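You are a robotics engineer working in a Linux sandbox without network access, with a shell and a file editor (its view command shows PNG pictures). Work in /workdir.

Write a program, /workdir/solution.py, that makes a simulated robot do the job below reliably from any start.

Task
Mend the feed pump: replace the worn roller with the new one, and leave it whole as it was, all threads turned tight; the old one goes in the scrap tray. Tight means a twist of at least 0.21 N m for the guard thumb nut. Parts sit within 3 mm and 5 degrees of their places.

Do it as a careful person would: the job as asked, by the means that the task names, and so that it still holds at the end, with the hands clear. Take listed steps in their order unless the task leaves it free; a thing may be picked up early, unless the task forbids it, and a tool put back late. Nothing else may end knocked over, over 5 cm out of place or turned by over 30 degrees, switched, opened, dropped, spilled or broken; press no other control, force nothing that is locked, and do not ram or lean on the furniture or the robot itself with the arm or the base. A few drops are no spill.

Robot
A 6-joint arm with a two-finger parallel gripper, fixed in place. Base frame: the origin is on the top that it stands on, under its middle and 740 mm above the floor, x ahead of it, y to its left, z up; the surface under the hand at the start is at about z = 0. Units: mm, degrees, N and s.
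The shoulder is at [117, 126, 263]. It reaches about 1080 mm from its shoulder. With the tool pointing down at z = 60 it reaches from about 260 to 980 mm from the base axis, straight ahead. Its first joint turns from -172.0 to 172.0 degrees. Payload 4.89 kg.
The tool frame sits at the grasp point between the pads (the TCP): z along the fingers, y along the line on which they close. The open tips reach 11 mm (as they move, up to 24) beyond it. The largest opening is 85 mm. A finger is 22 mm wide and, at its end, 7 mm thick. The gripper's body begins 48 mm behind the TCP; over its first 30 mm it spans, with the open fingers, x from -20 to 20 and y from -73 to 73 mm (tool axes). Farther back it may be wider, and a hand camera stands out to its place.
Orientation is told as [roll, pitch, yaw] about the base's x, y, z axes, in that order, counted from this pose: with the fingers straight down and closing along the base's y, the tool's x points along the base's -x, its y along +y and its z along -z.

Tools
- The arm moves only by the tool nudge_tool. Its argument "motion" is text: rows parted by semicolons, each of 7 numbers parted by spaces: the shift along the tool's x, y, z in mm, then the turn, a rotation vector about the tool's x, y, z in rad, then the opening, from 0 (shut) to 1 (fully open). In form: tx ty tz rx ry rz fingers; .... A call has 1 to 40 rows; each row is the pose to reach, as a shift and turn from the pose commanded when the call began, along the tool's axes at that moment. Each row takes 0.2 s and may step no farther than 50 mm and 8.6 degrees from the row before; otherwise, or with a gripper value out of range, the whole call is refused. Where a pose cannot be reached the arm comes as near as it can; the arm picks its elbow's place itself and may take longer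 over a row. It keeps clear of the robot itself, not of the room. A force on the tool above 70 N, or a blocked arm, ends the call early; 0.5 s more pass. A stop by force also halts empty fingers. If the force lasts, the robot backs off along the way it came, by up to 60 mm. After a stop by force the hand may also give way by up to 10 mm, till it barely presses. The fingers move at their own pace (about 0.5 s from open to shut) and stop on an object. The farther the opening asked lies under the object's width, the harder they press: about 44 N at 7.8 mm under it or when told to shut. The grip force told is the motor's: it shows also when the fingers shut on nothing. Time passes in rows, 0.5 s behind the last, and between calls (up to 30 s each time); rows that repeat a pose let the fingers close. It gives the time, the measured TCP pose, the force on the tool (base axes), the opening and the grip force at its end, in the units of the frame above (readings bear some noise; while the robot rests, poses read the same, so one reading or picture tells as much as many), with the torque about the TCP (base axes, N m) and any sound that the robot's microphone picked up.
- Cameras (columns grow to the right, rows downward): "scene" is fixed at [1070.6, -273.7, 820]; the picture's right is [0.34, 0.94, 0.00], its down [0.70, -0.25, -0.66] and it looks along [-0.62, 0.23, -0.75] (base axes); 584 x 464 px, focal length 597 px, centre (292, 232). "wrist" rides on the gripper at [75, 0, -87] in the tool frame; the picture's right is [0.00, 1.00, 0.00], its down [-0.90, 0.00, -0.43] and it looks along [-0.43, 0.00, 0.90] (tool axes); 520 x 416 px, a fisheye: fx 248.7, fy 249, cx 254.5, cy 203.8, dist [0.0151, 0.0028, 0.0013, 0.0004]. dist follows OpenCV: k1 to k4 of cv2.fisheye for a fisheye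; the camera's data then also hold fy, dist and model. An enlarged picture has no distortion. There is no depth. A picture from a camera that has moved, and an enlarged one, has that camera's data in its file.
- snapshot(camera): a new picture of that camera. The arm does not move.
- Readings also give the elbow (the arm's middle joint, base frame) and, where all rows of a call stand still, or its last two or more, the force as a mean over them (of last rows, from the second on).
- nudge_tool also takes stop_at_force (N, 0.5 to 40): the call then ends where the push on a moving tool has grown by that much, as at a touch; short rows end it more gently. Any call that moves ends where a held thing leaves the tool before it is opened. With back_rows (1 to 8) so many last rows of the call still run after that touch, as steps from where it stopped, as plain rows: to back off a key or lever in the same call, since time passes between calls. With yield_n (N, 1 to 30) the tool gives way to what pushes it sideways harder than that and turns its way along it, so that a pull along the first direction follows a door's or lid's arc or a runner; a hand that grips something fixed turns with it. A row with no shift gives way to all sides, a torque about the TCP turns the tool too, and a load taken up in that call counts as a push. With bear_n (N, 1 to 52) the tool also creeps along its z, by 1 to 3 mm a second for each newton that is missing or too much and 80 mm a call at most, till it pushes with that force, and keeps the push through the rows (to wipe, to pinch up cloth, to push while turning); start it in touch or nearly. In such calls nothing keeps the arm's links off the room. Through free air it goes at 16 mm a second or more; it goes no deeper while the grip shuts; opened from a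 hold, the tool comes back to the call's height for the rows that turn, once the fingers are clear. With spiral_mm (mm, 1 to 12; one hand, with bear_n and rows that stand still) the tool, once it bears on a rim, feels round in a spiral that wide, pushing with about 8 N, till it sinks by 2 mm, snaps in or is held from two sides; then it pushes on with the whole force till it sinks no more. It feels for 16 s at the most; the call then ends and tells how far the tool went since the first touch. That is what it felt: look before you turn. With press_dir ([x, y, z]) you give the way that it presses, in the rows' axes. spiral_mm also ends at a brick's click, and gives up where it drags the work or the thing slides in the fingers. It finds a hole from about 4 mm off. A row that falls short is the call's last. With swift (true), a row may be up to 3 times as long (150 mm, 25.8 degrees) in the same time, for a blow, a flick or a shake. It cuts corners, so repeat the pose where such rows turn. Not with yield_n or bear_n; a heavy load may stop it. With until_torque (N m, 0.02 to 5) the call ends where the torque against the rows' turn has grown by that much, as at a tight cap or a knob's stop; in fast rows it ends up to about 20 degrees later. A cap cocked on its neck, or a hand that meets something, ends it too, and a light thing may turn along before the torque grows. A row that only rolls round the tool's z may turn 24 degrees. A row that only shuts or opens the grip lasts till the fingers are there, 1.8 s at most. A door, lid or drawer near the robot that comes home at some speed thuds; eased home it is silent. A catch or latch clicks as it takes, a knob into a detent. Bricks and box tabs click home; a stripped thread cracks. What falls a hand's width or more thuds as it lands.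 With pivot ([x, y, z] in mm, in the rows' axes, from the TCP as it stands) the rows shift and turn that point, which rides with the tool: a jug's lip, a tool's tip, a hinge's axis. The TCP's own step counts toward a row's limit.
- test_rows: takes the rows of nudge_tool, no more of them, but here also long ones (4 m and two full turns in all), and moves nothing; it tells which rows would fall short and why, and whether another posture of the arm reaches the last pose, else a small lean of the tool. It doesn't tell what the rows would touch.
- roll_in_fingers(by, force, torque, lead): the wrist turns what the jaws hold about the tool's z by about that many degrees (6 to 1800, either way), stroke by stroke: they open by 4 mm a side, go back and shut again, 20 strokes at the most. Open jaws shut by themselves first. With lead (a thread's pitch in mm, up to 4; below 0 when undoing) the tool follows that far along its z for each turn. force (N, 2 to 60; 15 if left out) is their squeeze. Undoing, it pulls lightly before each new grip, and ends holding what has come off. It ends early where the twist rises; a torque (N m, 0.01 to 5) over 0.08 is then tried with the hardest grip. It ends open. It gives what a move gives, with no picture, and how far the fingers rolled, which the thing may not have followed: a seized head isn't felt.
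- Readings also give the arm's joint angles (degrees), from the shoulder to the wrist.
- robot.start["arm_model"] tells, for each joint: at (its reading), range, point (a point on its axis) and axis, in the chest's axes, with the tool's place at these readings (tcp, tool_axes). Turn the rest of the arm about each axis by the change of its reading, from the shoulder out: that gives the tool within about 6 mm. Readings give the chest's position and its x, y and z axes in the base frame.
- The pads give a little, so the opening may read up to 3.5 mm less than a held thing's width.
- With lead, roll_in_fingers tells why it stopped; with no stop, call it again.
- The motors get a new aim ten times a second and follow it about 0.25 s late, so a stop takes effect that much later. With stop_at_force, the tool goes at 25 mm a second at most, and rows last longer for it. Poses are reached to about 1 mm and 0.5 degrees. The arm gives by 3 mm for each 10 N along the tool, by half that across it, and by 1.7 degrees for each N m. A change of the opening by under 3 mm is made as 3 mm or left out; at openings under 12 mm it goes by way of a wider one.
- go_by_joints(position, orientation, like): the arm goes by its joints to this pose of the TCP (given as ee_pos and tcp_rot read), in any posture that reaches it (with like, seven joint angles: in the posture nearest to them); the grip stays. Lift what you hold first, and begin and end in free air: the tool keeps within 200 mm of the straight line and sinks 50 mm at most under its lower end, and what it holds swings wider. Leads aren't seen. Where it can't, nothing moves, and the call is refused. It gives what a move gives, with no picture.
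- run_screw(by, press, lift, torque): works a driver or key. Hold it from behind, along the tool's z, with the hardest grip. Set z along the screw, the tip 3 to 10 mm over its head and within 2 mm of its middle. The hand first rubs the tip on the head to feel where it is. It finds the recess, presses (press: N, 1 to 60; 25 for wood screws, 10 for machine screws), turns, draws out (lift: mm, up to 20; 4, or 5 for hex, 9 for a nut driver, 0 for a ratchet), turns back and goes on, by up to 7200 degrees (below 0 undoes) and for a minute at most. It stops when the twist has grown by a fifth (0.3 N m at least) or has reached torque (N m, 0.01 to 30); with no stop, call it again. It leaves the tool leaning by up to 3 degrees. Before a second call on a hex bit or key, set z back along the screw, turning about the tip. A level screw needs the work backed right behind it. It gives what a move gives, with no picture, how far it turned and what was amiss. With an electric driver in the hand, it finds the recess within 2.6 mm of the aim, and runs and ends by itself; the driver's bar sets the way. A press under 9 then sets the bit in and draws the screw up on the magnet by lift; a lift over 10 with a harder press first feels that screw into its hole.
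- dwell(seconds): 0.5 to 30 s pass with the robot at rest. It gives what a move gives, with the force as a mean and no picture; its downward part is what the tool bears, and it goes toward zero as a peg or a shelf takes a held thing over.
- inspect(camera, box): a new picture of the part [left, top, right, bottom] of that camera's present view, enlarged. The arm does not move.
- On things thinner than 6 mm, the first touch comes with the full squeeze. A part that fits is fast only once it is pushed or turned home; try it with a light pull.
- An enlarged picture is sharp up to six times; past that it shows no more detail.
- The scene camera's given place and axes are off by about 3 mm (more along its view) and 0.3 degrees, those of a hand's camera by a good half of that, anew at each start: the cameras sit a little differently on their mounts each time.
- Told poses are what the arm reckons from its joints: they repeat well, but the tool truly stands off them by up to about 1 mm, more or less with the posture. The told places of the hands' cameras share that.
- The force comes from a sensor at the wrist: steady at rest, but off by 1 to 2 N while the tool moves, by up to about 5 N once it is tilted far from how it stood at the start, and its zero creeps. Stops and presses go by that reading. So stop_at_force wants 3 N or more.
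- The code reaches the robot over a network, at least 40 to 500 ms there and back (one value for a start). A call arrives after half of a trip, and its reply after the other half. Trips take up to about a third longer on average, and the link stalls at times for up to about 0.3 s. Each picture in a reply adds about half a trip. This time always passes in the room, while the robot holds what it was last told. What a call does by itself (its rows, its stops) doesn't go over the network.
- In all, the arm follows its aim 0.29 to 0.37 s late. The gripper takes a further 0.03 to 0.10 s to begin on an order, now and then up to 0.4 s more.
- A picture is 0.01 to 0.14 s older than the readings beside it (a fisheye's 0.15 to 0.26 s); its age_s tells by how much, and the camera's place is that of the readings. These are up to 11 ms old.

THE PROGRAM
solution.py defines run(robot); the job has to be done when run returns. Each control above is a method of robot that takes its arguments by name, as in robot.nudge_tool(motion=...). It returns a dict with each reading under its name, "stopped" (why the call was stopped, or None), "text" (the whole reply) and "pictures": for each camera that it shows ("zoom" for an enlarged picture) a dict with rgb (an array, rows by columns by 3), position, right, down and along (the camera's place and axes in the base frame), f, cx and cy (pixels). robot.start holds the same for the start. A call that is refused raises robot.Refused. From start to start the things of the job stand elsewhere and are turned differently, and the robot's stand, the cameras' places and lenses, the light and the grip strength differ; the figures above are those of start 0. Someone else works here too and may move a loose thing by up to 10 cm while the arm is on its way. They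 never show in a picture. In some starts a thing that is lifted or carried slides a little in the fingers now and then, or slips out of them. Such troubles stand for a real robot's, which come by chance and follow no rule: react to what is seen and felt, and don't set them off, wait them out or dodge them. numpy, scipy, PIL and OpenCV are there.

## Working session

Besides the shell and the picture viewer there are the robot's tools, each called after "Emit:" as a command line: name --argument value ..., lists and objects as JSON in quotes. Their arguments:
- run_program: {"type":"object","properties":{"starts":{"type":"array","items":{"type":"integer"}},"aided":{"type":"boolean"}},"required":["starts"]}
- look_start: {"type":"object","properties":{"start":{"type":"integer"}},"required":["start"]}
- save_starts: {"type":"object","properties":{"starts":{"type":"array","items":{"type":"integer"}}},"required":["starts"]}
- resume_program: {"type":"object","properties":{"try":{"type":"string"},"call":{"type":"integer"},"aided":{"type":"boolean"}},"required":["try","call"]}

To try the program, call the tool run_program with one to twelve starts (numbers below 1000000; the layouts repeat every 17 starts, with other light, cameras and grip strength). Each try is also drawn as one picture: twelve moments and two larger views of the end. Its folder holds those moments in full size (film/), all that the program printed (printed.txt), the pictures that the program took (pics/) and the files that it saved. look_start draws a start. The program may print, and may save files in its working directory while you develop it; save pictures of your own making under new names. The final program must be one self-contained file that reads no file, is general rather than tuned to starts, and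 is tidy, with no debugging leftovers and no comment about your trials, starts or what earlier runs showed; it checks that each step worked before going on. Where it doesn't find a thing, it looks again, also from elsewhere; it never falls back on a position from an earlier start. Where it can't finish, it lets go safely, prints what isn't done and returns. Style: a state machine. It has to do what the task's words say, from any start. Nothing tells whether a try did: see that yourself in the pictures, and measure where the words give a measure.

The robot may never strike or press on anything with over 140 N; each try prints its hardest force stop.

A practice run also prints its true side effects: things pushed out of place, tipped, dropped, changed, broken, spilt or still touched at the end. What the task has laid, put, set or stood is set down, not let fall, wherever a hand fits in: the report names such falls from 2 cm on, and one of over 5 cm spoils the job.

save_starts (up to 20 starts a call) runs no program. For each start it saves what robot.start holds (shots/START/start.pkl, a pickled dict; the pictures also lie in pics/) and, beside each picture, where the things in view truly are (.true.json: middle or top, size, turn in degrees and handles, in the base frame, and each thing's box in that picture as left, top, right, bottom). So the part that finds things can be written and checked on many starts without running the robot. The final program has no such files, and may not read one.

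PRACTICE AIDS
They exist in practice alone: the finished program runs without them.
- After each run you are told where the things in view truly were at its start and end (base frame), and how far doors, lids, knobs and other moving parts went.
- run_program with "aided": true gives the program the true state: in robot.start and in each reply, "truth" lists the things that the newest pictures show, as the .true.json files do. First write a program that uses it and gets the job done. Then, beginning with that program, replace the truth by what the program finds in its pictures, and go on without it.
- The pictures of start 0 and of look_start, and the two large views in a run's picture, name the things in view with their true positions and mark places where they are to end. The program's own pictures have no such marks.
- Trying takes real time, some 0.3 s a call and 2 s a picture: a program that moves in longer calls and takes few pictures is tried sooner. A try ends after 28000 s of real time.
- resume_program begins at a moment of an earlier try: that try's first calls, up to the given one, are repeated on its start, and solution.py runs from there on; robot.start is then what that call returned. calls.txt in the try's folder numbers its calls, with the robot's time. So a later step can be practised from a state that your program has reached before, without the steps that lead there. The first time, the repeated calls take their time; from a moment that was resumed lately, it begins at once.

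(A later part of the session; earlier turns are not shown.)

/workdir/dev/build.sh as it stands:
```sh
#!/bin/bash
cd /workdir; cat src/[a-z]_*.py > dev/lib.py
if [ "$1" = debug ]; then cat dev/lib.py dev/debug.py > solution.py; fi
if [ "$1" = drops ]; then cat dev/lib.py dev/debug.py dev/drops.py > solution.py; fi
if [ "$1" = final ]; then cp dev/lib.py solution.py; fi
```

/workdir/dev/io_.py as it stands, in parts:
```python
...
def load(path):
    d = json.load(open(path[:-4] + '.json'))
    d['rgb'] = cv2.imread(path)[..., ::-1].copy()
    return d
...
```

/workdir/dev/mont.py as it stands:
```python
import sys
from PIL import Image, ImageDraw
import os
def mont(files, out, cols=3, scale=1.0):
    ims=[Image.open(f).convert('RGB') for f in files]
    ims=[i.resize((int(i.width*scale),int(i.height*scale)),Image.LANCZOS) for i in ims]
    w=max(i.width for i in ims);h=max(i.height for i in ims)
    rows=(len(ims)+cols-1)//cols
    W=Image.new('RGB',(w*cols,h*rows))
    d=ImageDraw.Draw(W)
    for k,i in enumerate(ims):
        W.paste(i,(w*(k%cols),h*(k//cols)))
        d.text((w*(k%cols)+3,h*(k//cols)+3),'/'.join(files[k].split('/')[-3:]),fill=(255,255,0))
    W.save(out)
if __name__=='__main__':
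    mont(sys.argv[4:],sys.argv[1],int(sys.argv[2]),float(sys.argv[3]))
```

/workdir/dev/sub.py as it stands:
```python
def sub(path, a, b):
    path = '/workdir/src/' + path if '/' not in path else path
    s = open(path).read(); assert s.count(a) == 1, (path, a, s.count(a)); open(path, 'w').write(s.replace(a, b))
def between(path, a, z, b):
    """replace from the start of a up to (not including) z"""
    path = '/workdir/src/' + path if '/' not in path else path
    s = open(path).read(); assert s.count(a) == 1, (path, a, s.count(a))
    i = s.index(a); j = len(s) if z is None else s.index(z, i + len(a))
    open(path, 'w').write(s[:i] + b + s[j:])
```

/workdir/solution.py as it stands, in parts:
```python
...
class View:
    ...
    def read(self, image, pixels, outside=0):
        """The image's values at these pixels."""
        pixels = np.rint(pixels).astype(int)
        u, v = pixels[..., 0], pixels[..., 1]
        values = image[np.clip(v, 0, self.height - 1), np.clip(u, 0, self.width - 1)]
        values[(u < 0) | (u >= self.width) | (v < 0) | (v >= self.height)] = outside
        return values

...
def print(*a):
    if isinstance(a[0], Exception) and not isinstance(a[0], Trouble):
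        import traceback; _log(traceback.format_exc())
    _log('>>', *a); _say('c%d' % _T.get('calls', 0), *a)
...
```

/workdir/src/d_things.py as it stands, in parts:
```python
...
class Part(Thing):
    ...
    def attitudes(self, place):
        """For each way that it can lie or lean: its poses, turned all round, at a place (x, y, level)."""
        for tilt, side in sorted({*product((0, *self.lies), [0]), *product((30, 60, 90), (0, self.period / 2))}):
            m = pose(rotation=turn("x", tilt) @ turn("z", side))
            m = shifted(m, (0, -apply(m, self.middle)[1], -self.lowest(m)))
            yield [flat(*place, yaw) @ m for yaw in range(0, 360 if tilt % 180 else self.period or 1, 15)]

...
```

View /tmp/m.png

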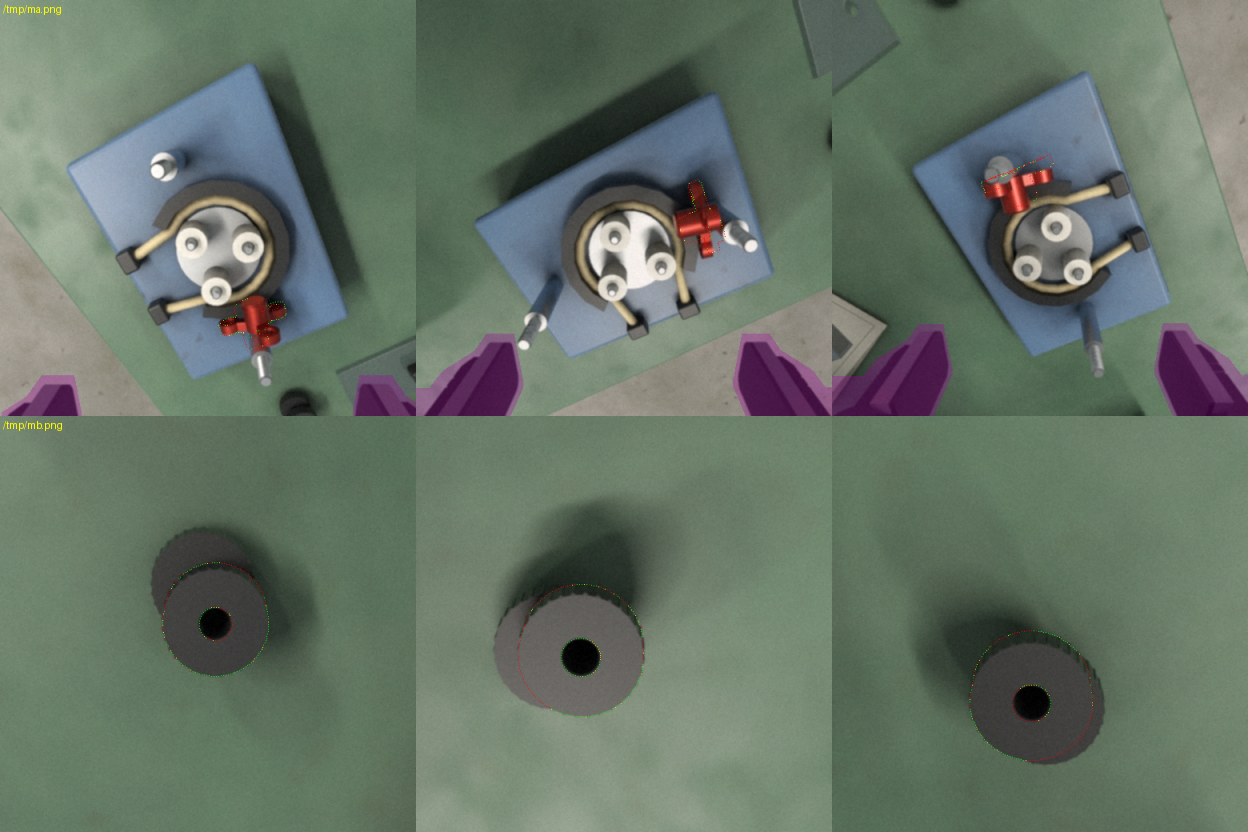

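```bash
cd /workdir/dev && PYTHONPATH=. python3 - <<'E'
from sub import *
sub('d_things.py', 'product((30, 60, 90), (0, self.period / 2))', 'product((30, 90), (0, self.period / 2))')
E
./build.sh final; cd ..; awk 'length>120{print FILENAME": "FNR": "length}' solution.py; cat > dev/lint.py <<'E'
import ast,re,collections
src=open('/workdir/solution.py').read(); t=ast.parse(src)
words=collections.Counter(re.findall(r'[A-Za-z_]\w*',src))
for n in ast.walk(t):
    if isinstance(n,(ast.FunctionDef,ast.ClassDef)) and words[n.name]<2 and not n.name.startswith('__'): print('unused def',n.name)
    if isinstance(n,ast.Attribute) and isinstance(n.ctx,ast.Store) and words[n.attr]<2: print('unused attr',n.attr)
    if isinstance(n,ast.FunctionDef):
        st={x.id for x in ast.walk(n) if isinstance(x,ast.Name) and isinstance(x.ctx,ast.Store)}|{a.arg for a in n.args.args}
        ld={x.id for x in ast.walk(n) if isinstance(x,ast.Name) and isinstance(x.ctx,ast.Load)}
        for u in st-ld-{'_','self','cls'}: print('unused local',n.name,u)
import builtins
top={x.id for n in t.body if isinstance(n,ast.Assign) for x in ast.walk(n) if isinstance(x,ast.Name) and isinstance(x.ctx,ast.Store)}
for u in top:
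    if words[u]<2: print('unused const',u)
defs=top|{n.name for n in ast.walk(t) if isinstance(n,(ast.FunctionDef,ast.ClassDef))}|{a.asname or a.name for n in t.body if isinstance(n,(ast.Import,ast.ImportFrom)) for a in n.names}|set(dir(builtins))
for f in ast.walk(t):
    if isinstance(f,ast.FunctionDef) and any(f in getattr(c,'body',[]) for c in [t]+[c for c in t.body if isinstance(c,ast.ClassDef)]):
        st={x.id for x in ast.walk(f) if isinstance(x,ast.Name) and isinstance(x.ctx,ast.Store)}|{x.arg for x in ast.walk(f) if isinstance(x,ast.arg)}|{x.name for x in ast.walk(f) if isinstance(x,ast.ExceptHandler)}
        for x in ast.walk(f):
            if isinstance(x,ast.Name) and isinstance(x.ctx,ast.Load) and x.id not in st|defs: print('undefined',f.name,x.id)
attrs={n.attr for n in ast.walk(t) if isinstance(n,ast.Attribute) and isinstance(n.ctx,ast.Store)}|defs|{x.id for c in t.body if isinstance(c,ast.ClassDef) for n in c.body if isinstance(n,ast.Assign) for x in n.targets}
for n in ast.walk(t):
    if isinstance(n,ast.Attribute) and isinstance(n.value,ast.Name) and n.value.id in('self','arm','part','thing','view','nut','bench','pump') and n.attr not in attrs: print('undefined attr',n.value.id,n.attr)
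E
python3 dev/lint.py; wc solution.py
```

```text
 1804 10533 88636 solution.py
```

Emit:
run_program --starts '[101,102,103,104]'

```text
start 101: the program ran to its end; ended at 542 s after 302 calls; force stops 0; side effects: none; picture: runs/018_start101/film.png
truly, at the start (base frame, mm): feed pump drive middle [442.0, 1.0, 69.0], turned -14.0 degrees; roller middle [447.0, 22.0, 73.0], turned -14.0 degrees; roller middle [422.0, -5.0, 73.0], turned -14.0 degrees; roller middle [267.0, -139.0, 13.0], turned 140.0 degrees; rotor spider middle [443.0, 6.0, 97.0], turned -14.0 degrees; rotor guard middle [442.0, 1.0, 125.0], turned -14.0 degrees; guard thumb nut middle [378.0, 17.0, 128.0], turned -14.0 degrees; guard thumb nut middle [506.0, -14.0, 128.0], turned -14.0 degrees; worn roller middle [457.0, -13.0, 73.0], turned -14.0 degrees; scrap tray inside top [731.0, -31.0, 4.0], turned 21.0 degrees; scrap tray middle [731.0, -31.0, 15.0], turned 21.0 degrees
truly, at the end (base frame, mm): feed pump drive middle [442.0, 1.0, 69.0], turned -13.0 degrees; roller middle [447.0, 22.0, 73.0], turned -13.0 degrees; roller middle [422.0, -5.0, 73.0], turned -13.0 degrees; roller middle [457.0, -13.0, 73.0], turned 90.0 degrees; rotor spider middle [443.0, 6.0, 97.0], turned -13.0 degrees; rotor guard middle [442.0, 1.0, 124.0], turned -13.0 degrees; guard thumb nut middle [378.0, 17.0, 128.0], turned 74.0 degrees; guard thumb nut middle [506.0, -14.0, 128.0], turned -26.0 degrees; worn roller middle [730.0, -30.0, 17.0], turned -10.0 degrees; scrap tray inside top [731.0, -31.0, 4.0], turned 21.0 degrees; scrap tray middle [731.0, -31.0, 15.0], turned 21.0 degrees; feed pump leaflet middle [601.0, 258.0, 133.0], turned 11.0 degrees
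the thumb nut 1 is tight: 0.44 N m
the thumb nut 2 is tight: 0.41 N m
The pump is mended.

start 102: the program ran to its end; ended at 701 s after 344 calls; force stops 0; side effects: none; picture: runs/018_start102/film.png
truly, at the start (base frame, mm): feed pump drive middle [472.0, -46.0, 69.0], turned 53.0 degrees; roller middle [455.0, -33.0, 73.0], turned 53.0 degrees; roller middle [469.0, -66.0, 73.0], turned 53.0 degrees; roller middle [219.0, -200.0, 13.0], turned 17.0 degrees; rotor spider middle [467.0, -42.0, 97.0], turned 53.0 degrees; rotor guard middle [472.0, -46.0, 125.0], turned 53.0 degrees; guard thumb nut middle [432.0, -98.0, 128.0], turned 53.0 degrees; guard thumb nut middle [512.0, 7.0, 128.0], turned 53.0 degrees; worn roller middle [491.0, -38.0, 73.0], turned 53.0 degrees; scrap tray inside top [721.0, 2.0, 4.0], turned -151.0 degrees
truly, at the end (base frame, mm): feed pump drive middle [471.0, -45.0, 69.0], turned 52.0 degrees; roller middle [454.0, -33.0, 73.0], turned 52.0 degrees; roller middle [468.0, -66.0, 73.0], turned 52.0 degrees; roller middle [490.0, -37.0, 73.0], turned 69.0 degrees; rotor spider middle [467.0, -43.0, 97.0], turned 52.0 degrees; rotor guard middle [471.0, -46.0, 124.0], turned 52.0 degrees; guard thumb nut middle [431.0, -98.0, 128.0], turned 84.0 degrees; guard thumb nut middle [511.0, 7.0, 128.0], turned -25.0 degrees; worn roller middle [723.0, 2.0, 17.0], turned 58.0 degrees; scrap tray inside top [721.0, 2.0, 4.0], turned -151.0 degrees; scrap tray middle [721.0, 2.0, 15.0], turned -151.0 degrees; feed pump leaflet middle [558.0, 235.0, 133.0], turned 13.0 degrees
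the thumb nut 1 is not where it was
the thumb nut 1 is tight: 0.45 N m
the thumb nut 2 is tight: 0.46 N m
The pump is mended.

start 103: the program ran to its end; ended at 538 s after 263 calls; force stops 0; side effects: none; picture: runs/018_start103/film.png
truly, at the start (base frame, mm): feed pump drive middle [499.0, -278.0, 69.0], turned -7.0 degrees; roller middle [501.0, -257.0, 73.0], turned -7.0 degrees; roller middle [479.0, -286.0, 73.0], turned -7.0 degrees; roller middle [387.0, -438.0, 13.0], turned 141.0 degrees; rotor spider middle [499.0, -272.0, 97.0], turned -7.0 degrees; rotor guard middle [499.0, -278.0, 125.0], turned -7.0 degrees; guard thumb nut middle [433.0, -269.0, 128.0], turned -7.0 degrees; guard thumb nut middle [564.0, -286.0, 128.0], turned -7.0 degrees; worn roller middle [516.0, -290.0, 73.0], turned -7.0 degrees; scrap tray inside top [652.0, -436.0, 4.0], turned -21.0 degrees; feed pump leaflet middle [653.0, -35.0, 133.0], turned -43.0 degrees; scrap tray middle [652.0, -436.0, 15.0], turned -21.0 degrees
truly, at the end (base frame, mm): feed pump drive middle [498.0, -277.0, 69.0], turned -7.0 degrees; roller middle [501.0, -256.0, 73.0], turned -7.0 degrees; roller middle [479.0, -285.0, 73.0], turned -8.0 degrees; roller middle [515.0, -290.0, 73.0], turned 165.0 degrees; rotor spider middle [499.0, -272.0, 97.0], turned -8.0 degrees; rotor guard middle [498.0, -277.0, 124.0], turned -7.0 degrees; guard thumb nut middle [433.0, -269.0, 128.0], turned 72.0 degrees; guard thumb nut middle [564.0, -286.0, 128.0], turned 97.0 degrees; worn roller middle [652.0, -436.0, 17.0], turned -15.0 degrees; scrap tray inside top [652.0, -436.0, 4.0], turned -21.0 degrees; scrap tray middle [652.0, -436.0, 15.0], turned -21.0 degrees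; feed pump leaflet middle [653.0, -35.0, 133.0], turned -43.0 degrees
the thumb nut 1 is tight: 0.40 N m
the thumb nut 2 is tight: 0.41 N m
The pump is mended.

start 104: the program ran to its end; ended at 511 s after 296 calls; force stops 0; side effects: none; picture: runs/018_start104/film.png
truly, at the start (base frame, mm): feed pump drive middle [570.0, -153.0, 69.0], turned 50.0 degrees; roller middle [554.0, -139.0, 73.0], turned 50.0 degrees; roller middle [567.0, -173.0, 73.0], turned 50.0 degrees; roller middle [326.0, -37.0, 13.0], turned 36.0 degrees; rotor spider middle [566.0, -149.0, 97.0], turned 50.0 degrees; rotor guard middle [570.0, -153.0, 125.0], turned 50.0 degrees; guard thumb nut middle [528.0, -203.0, 128.0], turned 50.0 degrees; guard thumb nut middle [612.0, -102.0, 128.0], turned 50.0 degrees; worn roller middle [590.0, -145.0, 73.0], turned 50.0 degrees; scrap tray inside top [793.0, -205.0, 4.0], turned -7.0 degrees; feed pump leaflet middle [512.0, 127.0, 133.0], turned 4.0 degrees
truly, at the end (base frame, mm): feed pump drive middle [570.0, -152.0, 69.0], turned 50.0 degrees; roller middle [553.0, -139.0, 73.0], turned 50.0 degrees; roller middle [566.0, -173.0, 73.0], turned 50.0 degrees; roller middle [590.0, -145.0, 73.0], turned -35.0 degrees; rotor spider middle [566.0, -149.0, 97.0], turned 50.0 degrees; rotor guard middle [570.0, -153.0, 124.0], turned 50.0 degrees; guard thumb nut middle [528.0, -203.0, 128.0], turned -171.0 degrees; guard thumb nut middle [612.0, -101.0, 128.0], turned -22.0 degrees; worn roller middle [793.0, -205.0, 17.0], turned 48.0 degrees; scrap tray inside top [793.0, -205.0, 4.0], turned -7.0 degrees; scrap tray middle [793.0, -205.0, 15.0], turned -7.0 degrees
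the thumb nut 1 is tight: 0.42 N m
the thumb nut 2 is tight: 0.48 N m
The pump is mended.
```

View /workdir/runs/018_start102/film.png

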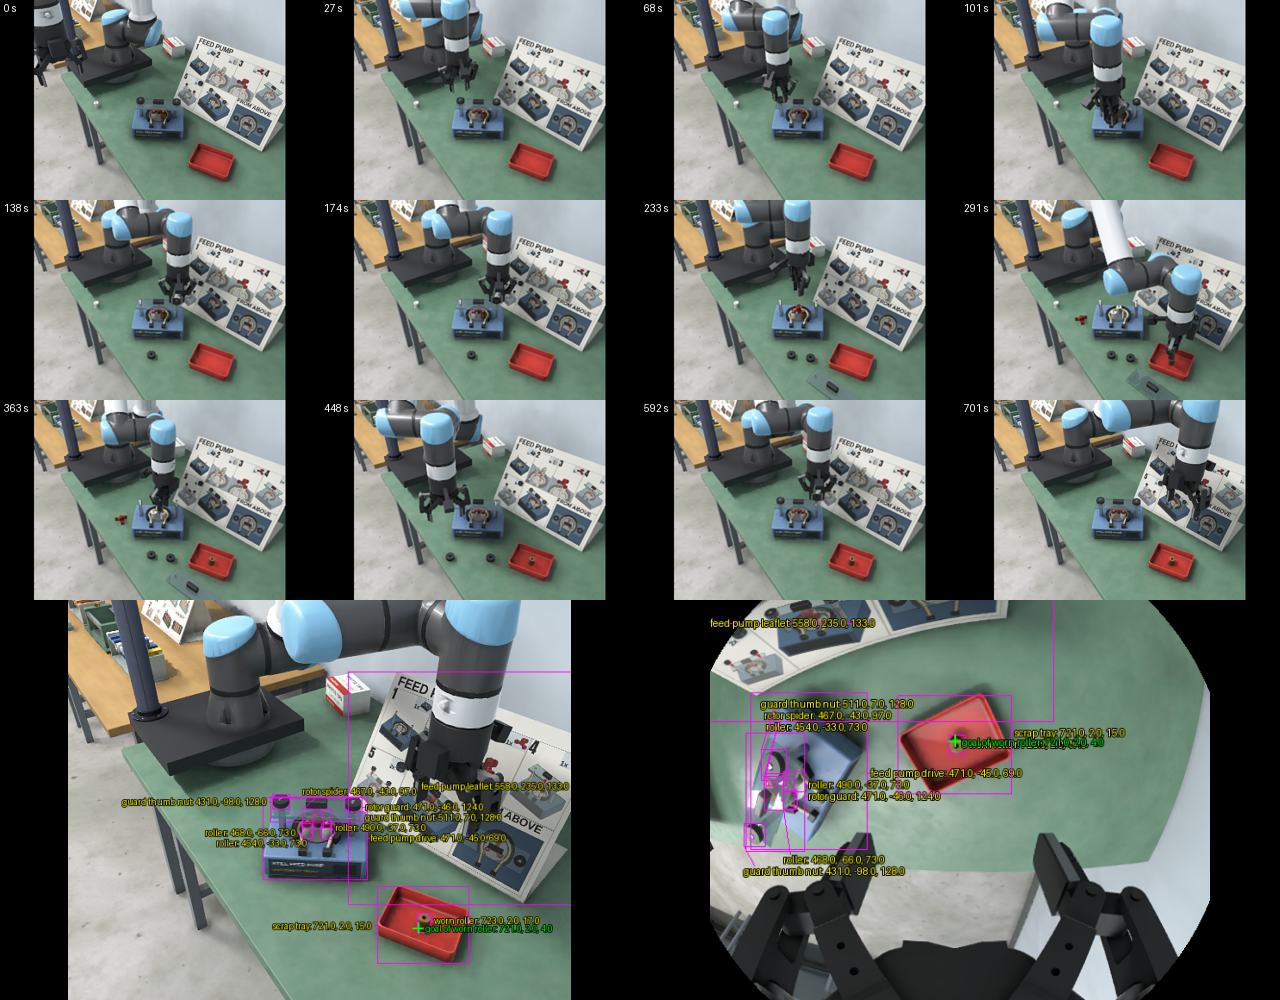

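```bash
cd /workdir && cp solution.py keep/v018.py && cp -r src keep/src018; tail -25 runs/018_start102/calls.txt | cut -c1-140
```

```text
320 627.8 s nudge_tool
321 634.3 s nudge_tool
322 640.0 s nudge_tool
323 644.1 s nudge_tool
324 649.8 s nudge_tool
325 654.0 s nudge_tool
326 660.1 s nudge_tool
327 664.5 s nudge_tool
328 670.2 s nudge_tool
329 674.3 s nudge_tool
330 679.9 s nudge_tool
331 683.8 s nudge_tool
332 685.0 s nudge_tool
333 686.3 s nudge_tool
334 687.6 s nudge_tool
335 688.9 s nudge_tool
336 690.4 s nudge_tool
337 691.8 s nudge_tool
338 692.2 s inspect
339 694.6 s nudge_tool
340 695.0 s inspect
341 698.3 s nudge_tool
342 698.7 s inspect
343 699.5 s inspect
344 701.2 s nudge_tool
```

Emit:
run_program --starts '[105,106,107,108,109,110,111,112]'

```text
start 105: the program ran to its end; ended at 546 s after 266 calls; force stops 0; side effects: none; picture: runs/019_start105/film.png
truly, at the start (base frame, mm): feed pump drive middle [410.0, -203.0, 69.0], turned -4.0 degrees; roller middle [411.0, -182.0, 73.0], turned -4.0 degrees; roller middle [391.0, -212.0, 73.0], turned -4.0 degrees; roller middle [548.0, -118.0, 13.0], turned 121.0 degrees; rotor spider middle [410.0, -197.0, 97.0], turned -4.0 degrees; rotor guard middle [410.0, -203.0, 125.0], turned -4.0 degrees; guard thumb nut middle [344.0, -198.0, 128.0], turned -4.0 degrees; guard thumb nut middle [476.0, -207.0, 128.0], turned -4.0 degrees; worn roller middle [427.0, -214.0, 73.0], turned -4.0 degrees; scrap tray inside top [754.0, -127.0, 4.0], turned -18.0 degrees
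truly, at the end (base frame, mm): feed pump drive middle [410.0, -202.0, 69.0], turned -4.0 degrees; roller middle [411.0, -181.0, 73.0], turned -4.0 degrees; roller middle [391.0, -211.0, 73.0], turned -4.0 degrees; roller middle [427.0, -214.0, 73.0], turned 73.0 degrees; rotor spider middle [410.0, -197.0, 97.0], turned -4.0 degrees; rotor guard middle [410.0, -203.0, 124.0], turned -4.0 degrees; guard thumb nut middle [344.0, -198.0, 128.0], turned 144.0 degrees; guard thumb nut middle [475.0, -207.0, 128.0], turned -50.0 degrees; worn roller middle [754.0, -128.0, 17.0], turned 25.0 degrees; scrap tray inside top [754.0, -127.0, 4.0], turned -18.0 degrees; scrap tray middle [754.0, -127.0, 15.0], turned -18.0 degrees; feed pump leaflet middle [565.0, 177.0, 133.0], turned 21.0 degrees
the thumb nut 1 is tight: 0.43 N m
the thumb nut 2 is tight: 0.43 N m
The pump is mended.

start 106: the program ran to its end; ended at 636 s after 337 calls; force stops 0; side effects: none; picture: runs/019_start106/film.png
truly, at the start (base frame, mm): feed pump drive middle [472.0, -157.0, 69.0], turned 8.0 degrees; roller middle [469.0, -136.0, 73.0], turned 8.0 degrees; roller middle [456.0, -170.0, 73.0], turned 8.0 degrees; roller middle [273.0, -120.0, 13.0], turned -9.0 degrees; rotor spider middle [471.0, -152.0, 97.0], turned 8.0 degrees; rotor guard middle [472.0, -157.0, 125.0], turned 8.0 degrees; guard thumb nut middle [407.0, -166.0, 128.0], turned 8.0 degrees; guard thumb nut middle [538.0, -149.0, 128.0], turned 8.0 degrees; worn roller middle [492.0, -165.0, 73.0], turned 8.0 degrees; scrap tray inside top [735.0, -202.0, 4.0], turned -32.0 degrees; feed pump leaflet middle [667.0, 117.0, 133.0], turned -14.0 degrees; scrap tray middle [735.0, -202.0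, 15.0], turned -32.0 degrees
truly, at the end (base frame, mm): feed pump drive middle [472.0, -157.0, 69.0], turned 7.0 degrees; roller middle [469.0, -136.0, 73.0], turned 7.0 degrees; roller middle [455.0, -170.0, 73.0], turned 7.0 degrees; roller middle [491.0, -165.0, 73.0], turned 12.0 degrees; rotor spider middle [471.0, -152.0, 97.0], turned 7.0 degrees; rotor guard middle [472.0, -157.0, 124.0], turned 7.0 degrees; guard thumb nut middle [406.0, -165.0, 128.0], turned 123.0 degrees; guard thumb nut middle [537.0, -148.0, 128.0], turned 139.0 degrees; worn roller middle [736.0, -203.0, 17.0], turned 12.0 degrees; scrap tray inside top [735.0, -202.0, 4.0], turned -32.0 degrees; scrap tray middle [735.0, -202.0, 15.0], turned -32.0 degrees; feed pump leaflet middle [667.0, 117.0, 133.0], turned -14.0 degrees
the thumb nut 1 is tight: 0.45 N m
the thumb nut 2 is tight: 0.46 N m
The pump is mended.

start 107: the program ran to its end; ended at 524 s after 266 calls; force stops 0; side effects: none; picture: runs/019_start107/film.png
truly, at the start (base frame, mm): feed pump drive middle [520.0, -151.0, 69.0], turned -48.0 degrees; roller middle [535.0, -137.0, 73.0], turned -48.0 degrees; roller middle [500.0, -144.0, 73.0], turned -48.0 degrees; roller middle [324.0, -273.0, 13.0], turned 86.0 degrees; rotor spider middle [524.0, -147.0, 97.0], turned -48.0 degrees; rotor guard middle [520.0, -151.0, 125.0], turned -48.0 degrees; guard thumb nut middle [475.0, -102.0, 128.0], turned -48.0 degrees; guard thumb nut middle [564.0, -200.0, 128.0], turned -48.0 degrees; worn roller middle [524.0, -171.0, 73.0], turned -48.0 degrees; scrap tray inside top [773.0, -50.0, 4.0], turned 19.0 degrees
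truly, at the end (base frame, mm): feed pump drive middle [519.0, -151.0, 69.0], turned -48.0 degrees; roller middle [535.0, -137.0, 73.0], turned -48.0 degrees; roller middle [499.0, -144.0, 73.0], turned -48.0 degrees; roller middle [524.0, -171.0, 73.0], turned 115.0 degrees; rotor spider middle [523.0, -147.0, 97.0], turned -48.0 degrees; rotor guard middle [520.0, -151.0, 124.0], turned -47.0 degrees; guard thumb nut middle [475.0, -102.0, 128.0], turned 51.0 degrees; guard thumb nut middle [564.0, -200.0, 128.0], turned -57.0 degrees; worn roller middle [773.0, -50.0, 17.0], turned -27.0 degrees; scrap tray inside top [773.0, -50.0, 4.0], turned 19.0 degrees; scrap tray middle [773.0, -50.0, 15.0], turned 19.0 degrees; feed pump leaflet middle [571.0, 193.0, 133.0], turned 4.0 degrees
the thumb nut 1 is tight: 0.40 N m
the thumb nut 2 is tight: 0.41 N m
The pump is mended.

start 108: the program ran to its end; ended at 535 s after 288 calls; force stops 0; side effects: none; picture: runs/019_start108/film.png
truly, at the start (base frame, mm): feed pump drive middle [508.0, -342.0, 69.0], turned -31.0 degrees; roller middle [519.0, -324.0, 73.0], turned -31.0 degrees; roller middle [487.0, -342.0, 73.0], turned -31.0 degrees; roller middle [347.0, -367.0, 13.0], turned 90.0 degrees; rotor spider middle [511.0, -338.0, 97.0], turned -31.0 degrees; rotor guard middle [508.0, -342.0, 125.0], turned -31.0 degrees; guard thumb nut middle [452.0, -308.0, 128.0], turned -31.0 degrees; guard thumb nut middle [565.0, -377.0, 128.0], turned -31.0 degrees; worn roller middle [519.0, -361.0, 73.0], turned -31.0 degrees; scrap tray inside top [650.0, -536.0, 4.0], turned -75.0 degrees; feed pump leaflet middle [730.0, -177.0, 133.0], turned -60.0 degrees
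truly, at the end (base frame, mm): feed pump drive middle [508.0, -342.0, 69.0], turned -31.0 degrees; roller middle [519.0, -324.0, 73.0], turned -31.0 degrees; roller middle [487.0, -342.0, 73.0], turned -31.0 degrees; roller middle [518.0, -361.0, 73.0], turned -107.0 degrees; rotor spider middle [511.0, -338.0, 97.0], turned -31.0 degrees; rotor guard middle [508.0, -342.0, 124.0], turned -31.0 degrees; guard thumb nut middle [452.0, -308.0, 128.0], turned 76.0 degrees; guard thumb nut middle [565.0, -376.0, 128.0], turned 76.0 degrees; worn roller middle [650.0, -536.0, 17.0], turned -31.0 degrees; scrap tray inside top [650.0, -536.0, 4.0], turned -75.0 degrees; scrap tray middle [650.0, -536.0, 15.0], turned -75.0 degrees; feed pump leaflet middle [730.0, -177.0, 133.0], turned -60.0 degrees
the new roller is not where it was
the thumb nut 1 is tight: 0.42 N m
the thumb nut 2 is tight: 0.40 N m
The pump is mended.

start 109: the program ran to its end; ended at 664 s after 332 calls; force stops 0; side effects: none; picture: runs/019_start109/film.png
truly, at the start (base frame, mm): feed pump drive middle [588.0, -188.0, 69.0], turned 46.0 degrees; roller middle [573.0, -173.0, 73.0], turned 46.0 degrees; roller middle [583.0, -208.0, 73.0], turned 46.0 degrees; roller middle [314.0, -175.0, 13.0], turned 67.0 degrees; rotor spider middle [584.0, -184.0, 97.0], turned 46.0 degrees; rotor guard middle [588.0, -188.0, 125.0], turned 46.0 degrees; guard thumb nut middle [542.0, -235.0, 128.0], turned 46.0 degrees; guard thumb nut middle [634.0, -141.0, 128.0], turned 46.0 degrees; worn roller middle [608.0, -182.0, 73.0], turned 46.0 degrees; scrap tray inside top [847.0, -154.0, 4.0], turned 0.0 degrees
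truly, at the end (base frame, mm): feed pump drive middle [588.0, -188.0, 69.0], turned 46.0 degrees; roller middle [572.0, -173.0, 73.0], turned 46.0 degrees; roller middle [582.0, -208.0, 73.0], turned 46.0 degrees; roller middle [608.0, -182.0, 73.0], turned 97.0 degrees; rotor spider middle [584.0, -184.0, 97.0], turned 46.0 degrees; rotor guard middle [588.0, -188.0, 124.0], turned 46.0 degrees; guard thumb nut middle [541.0, -235.0, 128.0], turned 146.0 degrees; guard thumb nut middle [634.0, -140.0, 128.0], turned -7.0 degrees; worn roller middle [847.0, -154.0, 17.0], turned 50.0 degrees; scrap tray inside top [847.0, -154.0, 4.0], turned 0.0 degrees; scrap tray middle [847.0, -154.0, 15.0], turned 0.0 degrees; feed pump leaflet middle [605.0, 150.0, 133.0], turned -10.0 degrees
the guard has left the fingers
the guard has left the fingers
the thumb nut 1 is tight: 0.43 N m
the thumb nut 2 is tight: 0.50 N m
The pump is mended.

start 110: the program ran to its end; ended at 554 s after 267 calls; force stops 0; side effects: none; picture: runs/019_start110/film.png
truly, at the start (base frame, mm): feed pump drive middle [608.0, -243.0, 69.0], turned -3.0 degrees; roller middle [609.0, -222.0, 73.0], turned -3.0 degrees; roller middle [589.0, -252.0, 73.0], turned -3.0 degrees; roller middle [247.0, -315.0, 13.0], turned -167.0 degrees; rotor spider middle [608.0, -238.0, 97.0], turned -3.0 degrees; rotor guard middle [608.0, -243.0, 125.0], turned -3.0 degrees; guard thumb nut middle [542.0, -239.0, 128.0], turned -3.0 degrees; guard thumb nut middle [674.0, -247.0, 128.0], turned -3.0 degrees; worn roller middle [625.0, -255.0, 73.0], turned -3.0 degrees; scrap tray inside top [877.0, -256.0, 4.0], turned -35.0 degrees; feed pump leaflet middle [641.0,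 81.0, 133.0], turned -21.0 degrees
truly, at the end (base frame, mm): feed pump drive middle [608.0, -243.0, 69.0], turned -3.0 degrees; roller middle [609.0, -222.0, 73.0], turned -3.0 degrees; roller middle [589.0, -252.0, 73.0], turned -3.0 degrees; roller middle [625.0, -255.0, 73.0], turned -126.0 degrees; rotor spider middle [608.0, -238.0, 97.0], turned -3.0 degrees; rotor guard middle [608.0, -244.0, 124.0], turned -3.0 degrees; guard thumb nut middle [542.0, -239.0, 128.0], turned -177.0 degrees; guard thumb nut middle [674.0, -247.0, 128.0], turned 140.0 degrees; worn roller middle [877.0, -256.0, 17.0], turned 2.0 degrees; scrap tray inside top [877.0, -256.0, 4.0], turned -35.0 degrees; scrap tray middle [877.0, -256.0, 15.0], turned -35.0 degrees; feed pump leaflet middle [641.0, 81.0, 133.0], turned -21.0 degrees
the thumb nut 1 is tight: 0.46 N m
the thumb nut 2 is tight: 0.44 N m
The pump is mended.

start 111: the program ran to its end; ended at 617 s after 274 calls; force stops 0; side effects: none; picture: runs/019_start111/film.png
truly, at the start (base frame, mm): feed pump drive middle [484.0, -169.0, 69.0], turned 7.0 degrees; roller middle [481.0, -148.0, 73.0], turned 7.0 degrees; roller middle [467.0, -181.0, 73.0], turned 7.0 degrees; roller middle [270.0, -231.0, 13.0], turned -55.0 degrees; rotor spider middle [483.0, -163.0, 97.0], turned 7.0 degrees; rotor guard middle [484.0, -169.0, 125.0], turned 7.0 degrees; guard thumb nut middle [419.0, -177.0, 128.0], turned 7.0 degrees; guard thumb nut middle [550.0, -160.0, 128.0], turned 7.0 degrees; worn roller middle [503.0, -177.0, 73.0], turned 7.0 degrees; scrap tray inside top [729.0, -180.0, 4.0], turned -39.0 degrees; feed pump leaflet middle [465.0, 113.0, 133.0], turned 17.0 degrees
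truly, at the end (base frame, mm): feed pump drive middle [484.0, -168.0, 69.0], turned 7.0 degrees; roller middle [481.0, -147.0, 73.0], turned 7.0 degrees; roller middle [467.0, -181.0, 73.0], turned 7.0 degrees; roller middle [503.0, -177.0, 73.0], turned -8.0 degrees; rotor spider middle [483.0, -163.0, 97.0], turned 7.0 degrees; rotor guard middle [483.0, -169.0, 124.0], turned 7.0 degrees; guard thumb nut middle [418.0, -176.0, 128.0], turned 135.0 degrees; guard thumb nut middle [549.0, -160.0, 128.0], turned -92.0 degrees; worn roller middle [728.0, -179.0, 17.0], turned 19.0 degrees; scrap tray inside top [729.0, -180.0, 4.0], turned -39.0 degrees; scrap tray middle [729.0, -180.0, 15.0], turned -39.0 degrees; feed pump leaflet middle [469.0, 112.0, 133.0], turned 18.0 degrees
the thumb nut 1 is tight: 0.52 N m
the thumb nut 2 is tight: 0.40 N m
The pump is mended.

start 112: the program ran to its end; ended at 701 s after 351 calls; force stops 0; side effects: none; picture: runs/019_start112/film.png
truly, at the start (base frame, mm): feed pump drive middle [350.0, -388.0, 69.0], turned -36.0 degrees; roller middle [363.0, -371.0, 73.0], turned -36.0 degrees; roller middle [330.0, -386.0, 73.0], turned -36.0 degrees; roller middle [356.0, -226.0, 13.0], turned -95.0 degrees; rotor spider middle [353.0, -384.0, 97.0], turned -36.0 degrees; rotor guard middle [350.0, -388.0, 125.0], turned -36.0 degrees; guard thumb nut middle [297.0, -350.0, 128.0], turned -36.0 degrees; guard thumb nut middle [404.0, -426.0, 128.0], turned -36.0 degrees; worn roller middle [359.0, -407.0, 73.0], turned -36.0 degrees; scrap tray inside top [511.0, -533.0, 4.0], turned -78.0 degrees; feed pump leaflet middle [447.0, -83.0, 133.0], turned -43.0 degrees
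truly, at the end (base frame, mm): feed pump drive middle [351.0, -388.0, 69.0], turned -36.0 degrees; roller middle [363.0, -371.0, 73.0], turned -36.0 degrees; roller middle [330.0, -386.0, 73.0], turned -36.0 degrees; roller middle [359.0, -407.0, 73.0], turned 171.0 degrees; rotor spider middle [353.0, -384.0, 97.0], turned -36.0 degrees; rotor guard middle [350.0, -388.0, 124.0], turned -36.0 degrees; guard thumb nut middle [297.0, -349.0, 128.0], turned 141.0 degrees; guard thumb nut middle [404.0, -426.0, 128.0], turned 108.0 degrees; worn roller middle [511.0, -534.0, 17.0], turned -46.0 degrees; scrap tray inside top [511.0, -533.0, 4.0], turned -78.0 degrees; scrap tray middle [511.0, -533.0, 15.0], turned -78.0 degrees
the thumb nut 1 is tight: 0.50 N m
the thumb nut 2 has left the fingers
the thumb nut 2 is not where it was
the arm did not get there (out of reach)
the arm did not get there (out of reach)
the thumb nut 2 is tight: 0.45 N m
The pump is mended.
```

```bash
cd /workdir && cmp solution.py keep/v018.py && ls runs/019_start112 && cat runs/019_start112/printed.txt && sed -n '225,330p' runs/019_start112/calls.txt | awk '{printf "%s:%s:%s ", $1,$2,substr($4,1,4)}'; echo; ls runs/019_start112/pics | tail -80 | grep png | tr '\n' ' '
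```

```text
calls.txt
film
film.png
pics
printed.txt
solution.py
the thumb nut 1 is tight: 0.50 N m
the thumb nut 2 has left the fingers
the thumb nut 2 is not where it was
the arm did not get there (out of reach)
the arm did not get there (out of reach)
the thumb nut 2 is tight: 0.45 N m
The pump is mended.
225:429.7:nudg 226:435.6:nudg 227:439.6:nudg 228:445.1:nudg 229:449.0:nudg 230:454.5:nudg 231:457.8:nudg 232:458.9:nudg 233:460.1:nudg 234:461.2:nudg 235:462.5:nudg 236:463.8:nudg 237:464.0:insp 238:464.5:test 239:467.5:nudg 240:467.7:snap 241:468.1:insp 242:470.6:nudg 243:470.8:insp 244:472.3:nudg 245:473.6:nudg 246:475.4:nudg 247:476.7:nudg 248:480.4:nudg 249:481.5:nudg 250:483.4:nudg 251:486.9:nudg 252:487.1:snap 253:487.6:insp 254:488.6:insp 255:491.4:nudg 256:491.6:snap 257:494.3:nudg 258:494.5:snap 259:496.7:nudg 260:496.9:insp 261:499.6:nudg 262:499.8:insp 263:502.3:nudg 264:502.5:insp 265:537.1:nudg 266:537.3:snap 267:537.8:insp 268:541.5:nudg 269:541.7:insp 270:544.4:nudg 271:544.6:insp 272:547.1:nudg 273:547.3:insp 274:551.1:test 275:554.5:nudg 276:554.7:snap 277:555.1:insp 278:557.6:nudg 279:557.9:insp 280:561.2:nudg 281:561.5:snap 282:561.9:insp 283:564.4:nudg 284:565.1:test 285:565.3:test 286:567.5:nudg 287:567.7:snap 288:568.1:insp 289:570.6:nudg 290:571.4:test 291:573.9:nudg 292:574.1:snap 293:574.6:insp 294:577.1:nudg 295:577.3:insp 296:578.9:nudg 297:581.0:nudg 298:583.0:nudg 299:583.7:test 300:590.0:nudg 301:590.3:snap 302:592.3:nudg 303:592.5:insp 304:594.3:nudg 305:596.6:nudg 306:597.9:nudg 307:599.2:nudg 308:599.8:test 309:603.3:nudg 310:603.5:snap 311:603.9:insp 312:606.4:nudg 313:606.6:insp 314:608.1:nudg 315:609.8:nudg 316:611.8:nudg 317:615.4:nudg 318:615.6:insp 319:617.3:nudg 320:617.5:insp 321:618.2:insp 322:619.8:nudg 323:622.0:nudg 324:623.3:nudg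 325:627.6:nudg 326:633.1:nudg 327:638.2:nudg 328:643.7:nudg 329:647.6:nudg 330:653.1:nudg 
251_zoom.png 276_zoom.png 279_wrist.png 280_zoom.png 282_zoom.png 292_wrist.png 293_zoom.png 294_zoom.png 296_wrist.png 298_wrist.png 300_zoom.png 303_zoom.png 305_zoom.png 308_wrist.png 309_zoom.png 311_zoom.png 313_zoom.png 315_zoom.png 318_wrist.png 319_zoom.png 321_zoom.png 323_wrist.png 324_zoom.png 330_wrist.png 331_zoom.png 335_wrist.png 336_zoom.png 338_zoom.png 344_wrist.png 346_zoom.png 354_wrist.png 355_zoom.png 357_zoom.png 362_zoom.png 364_zoom.png 365_zoom.png 391_zoom.png 393_zoom.png 395_zoom.png 396_zoom.png 
```

View /workdir/runs/019_start112/film.png

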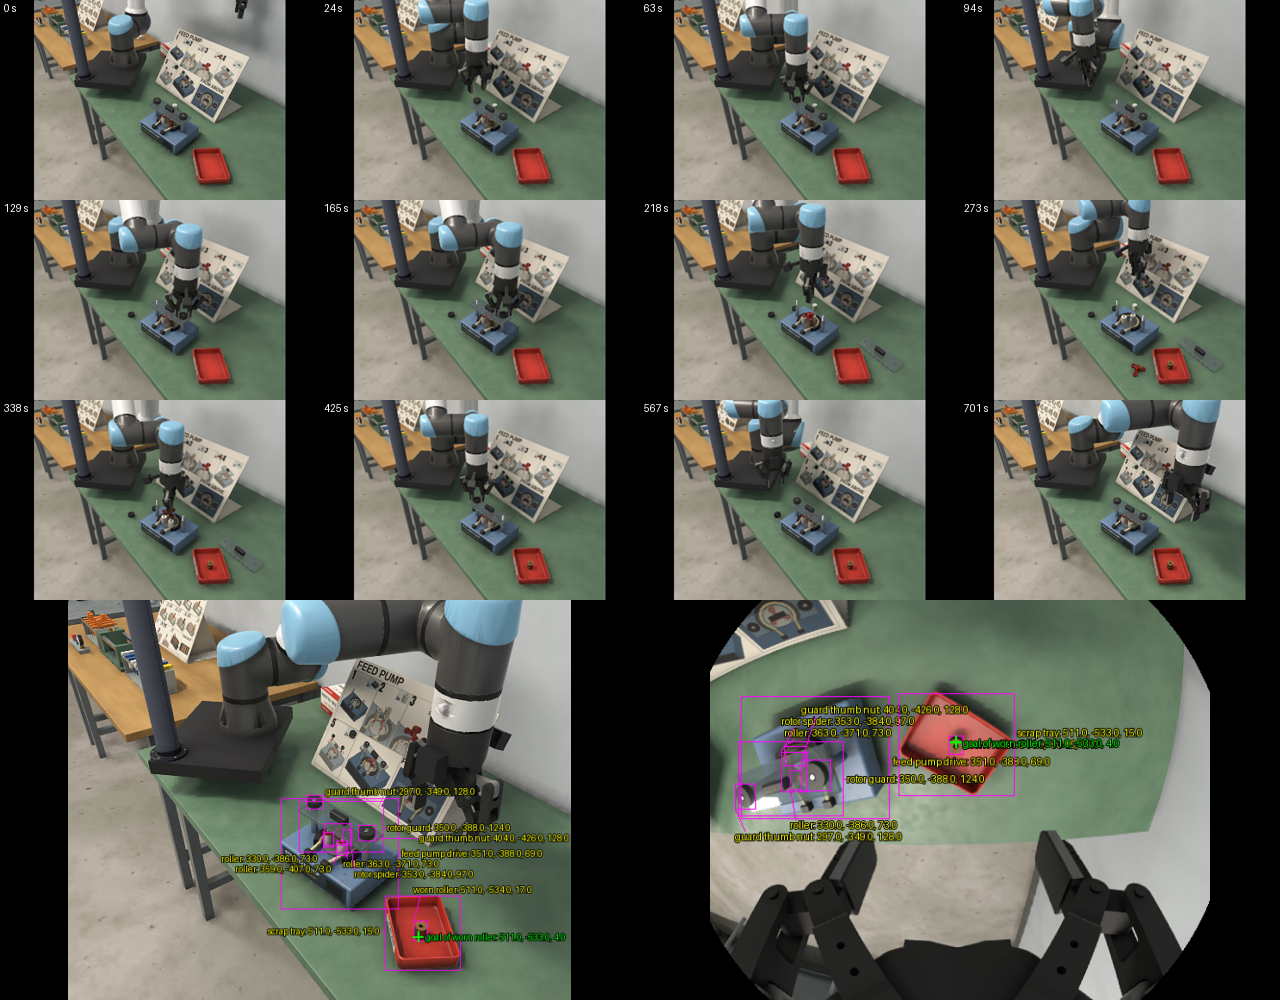

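View /workdir/runs/019_start109/film.png

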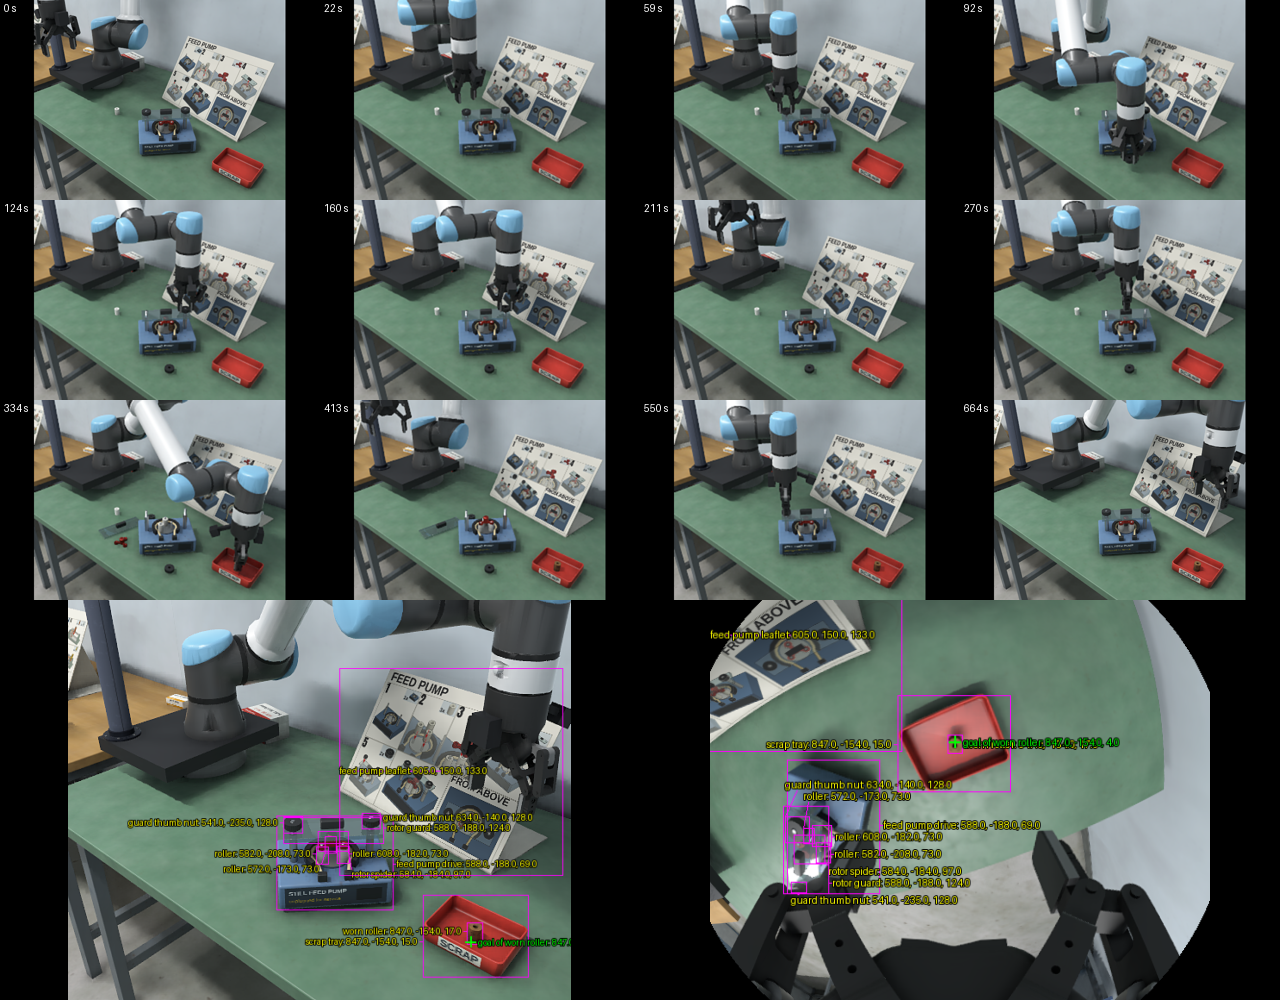

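```bash
cd /workdir && python3 - <<'E'
import json,glob
for f in sorted(glob.glob('runs/019_start112/pics/*.json')):
    n=int(f.split('/')[-1][:3])
    if 275<=n<=360:
        j=json.load(open(f)); print(f.split('/')[-1][:-5],[round(v) for v in j['position']],[round(v,2) for v in j['along']], end=' | ')
E
cd runs/019_start112/pics; python3 /workdir/dev/mont.py /tmp/m.png 5 0.5 279_wrist.png 292_wrist.png 293_zoom.png 308_wrist.png 311_zoom.png 313_zoom.png 315_zoom.png 318_wrist.png 319_zoom.png 321_zoom.png 323_wrist.png 324_zoom.png 330_wrist.png 331_zoom.png 335_wrist.png 336_zoom.png 338_zoom.png 346_zoom.png 355_zoom.png 357_zoom.png
```

```text
276_zoom [364, -315, 264] [-0.38, -0.19, -0.9] | 279_wrist [237, -179, 278] [0.19, -0.38, -0.9] | 280_zoom [237, -179, 278] [0.19, -0.38, -0.9] | 282_zoom [236, -179, 132] [0.19, -0.38, -0.9] | 292_wrist [262, -213, 466] [0.3, -0.3, -0.9] | 293_zoom [261, -213, 466] [0.3, -0.3, -0.9] | 294_zoom [261, -213, 466] [0.3, -0.3, -0.9] | 296_wrist [78, -313, 466] [0.31, -0.3, -0.9] | 298_wrist [370, -402, 466] [0.3, -0.3, -0.9] | 300_zoom [302, -331, 336] [0.28, -0.32, -0.9] | 303_zoom [409, -338, 286] [-0.33, -0.28, -0.9] | 305_zoom [401, -444, 286] [-0.28, 0.33, -0.9] | 308_wrist [316, -71, 466] [0.31, -0.3, -0.9] | 309_zoom [316, -71, 466] [0.31, -0.3, -0.9] | 311_zoom [177, -239, 336] [0.16, -0.4, -0.9] | 313_zoom [275, -281, 286] [-0.4, -0.16, -0.9] | 315_zoom [233, -379, 286] [-0.16, 0.4, -0.9] | 318_wrist [180, -247, 278] [0.15, -0.4, -0.9] | 319_zoom [180, -247, 278] [0.15, -0.4, -0.9] | 321_zoom [168, -213, 132] [0.21, -0.54, -0.81] | 323_wrist [176, -214, 466] [0.23, -0.36, -0.9] | 324_zoom [176, -214, 466] [0.23, -0.36, -0.9] | 330_wrist [178, -246, 278] [0.15, -0.4, -0.9] | 331_zoom [178, -246, 278] [0.15, -0.4, -0.9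] | 335_wrist [180, -247, 278] [0.15, -0.4, -0.9] | 336_zoom [180, -247, 278] [0.15, -0.4, -0.9] | 338_zoom [167, -214, 132] [0.21, -0.55, -0.81] | 344_wrist [646, -420, 296] [-0.55, -0.32, -0.77] | 346_zoom [646, -420, 166] [-0.55, -0.32, -0.77] | 354_wrist [529, -489, 278] [0.38, 0.21, -0.9] | 355_zoom [529, -489, 278] [0.37, 0.21, -0.9] | 357_zoom [529, -489, 132] [0.37, 0.21, -0.9] | 
```

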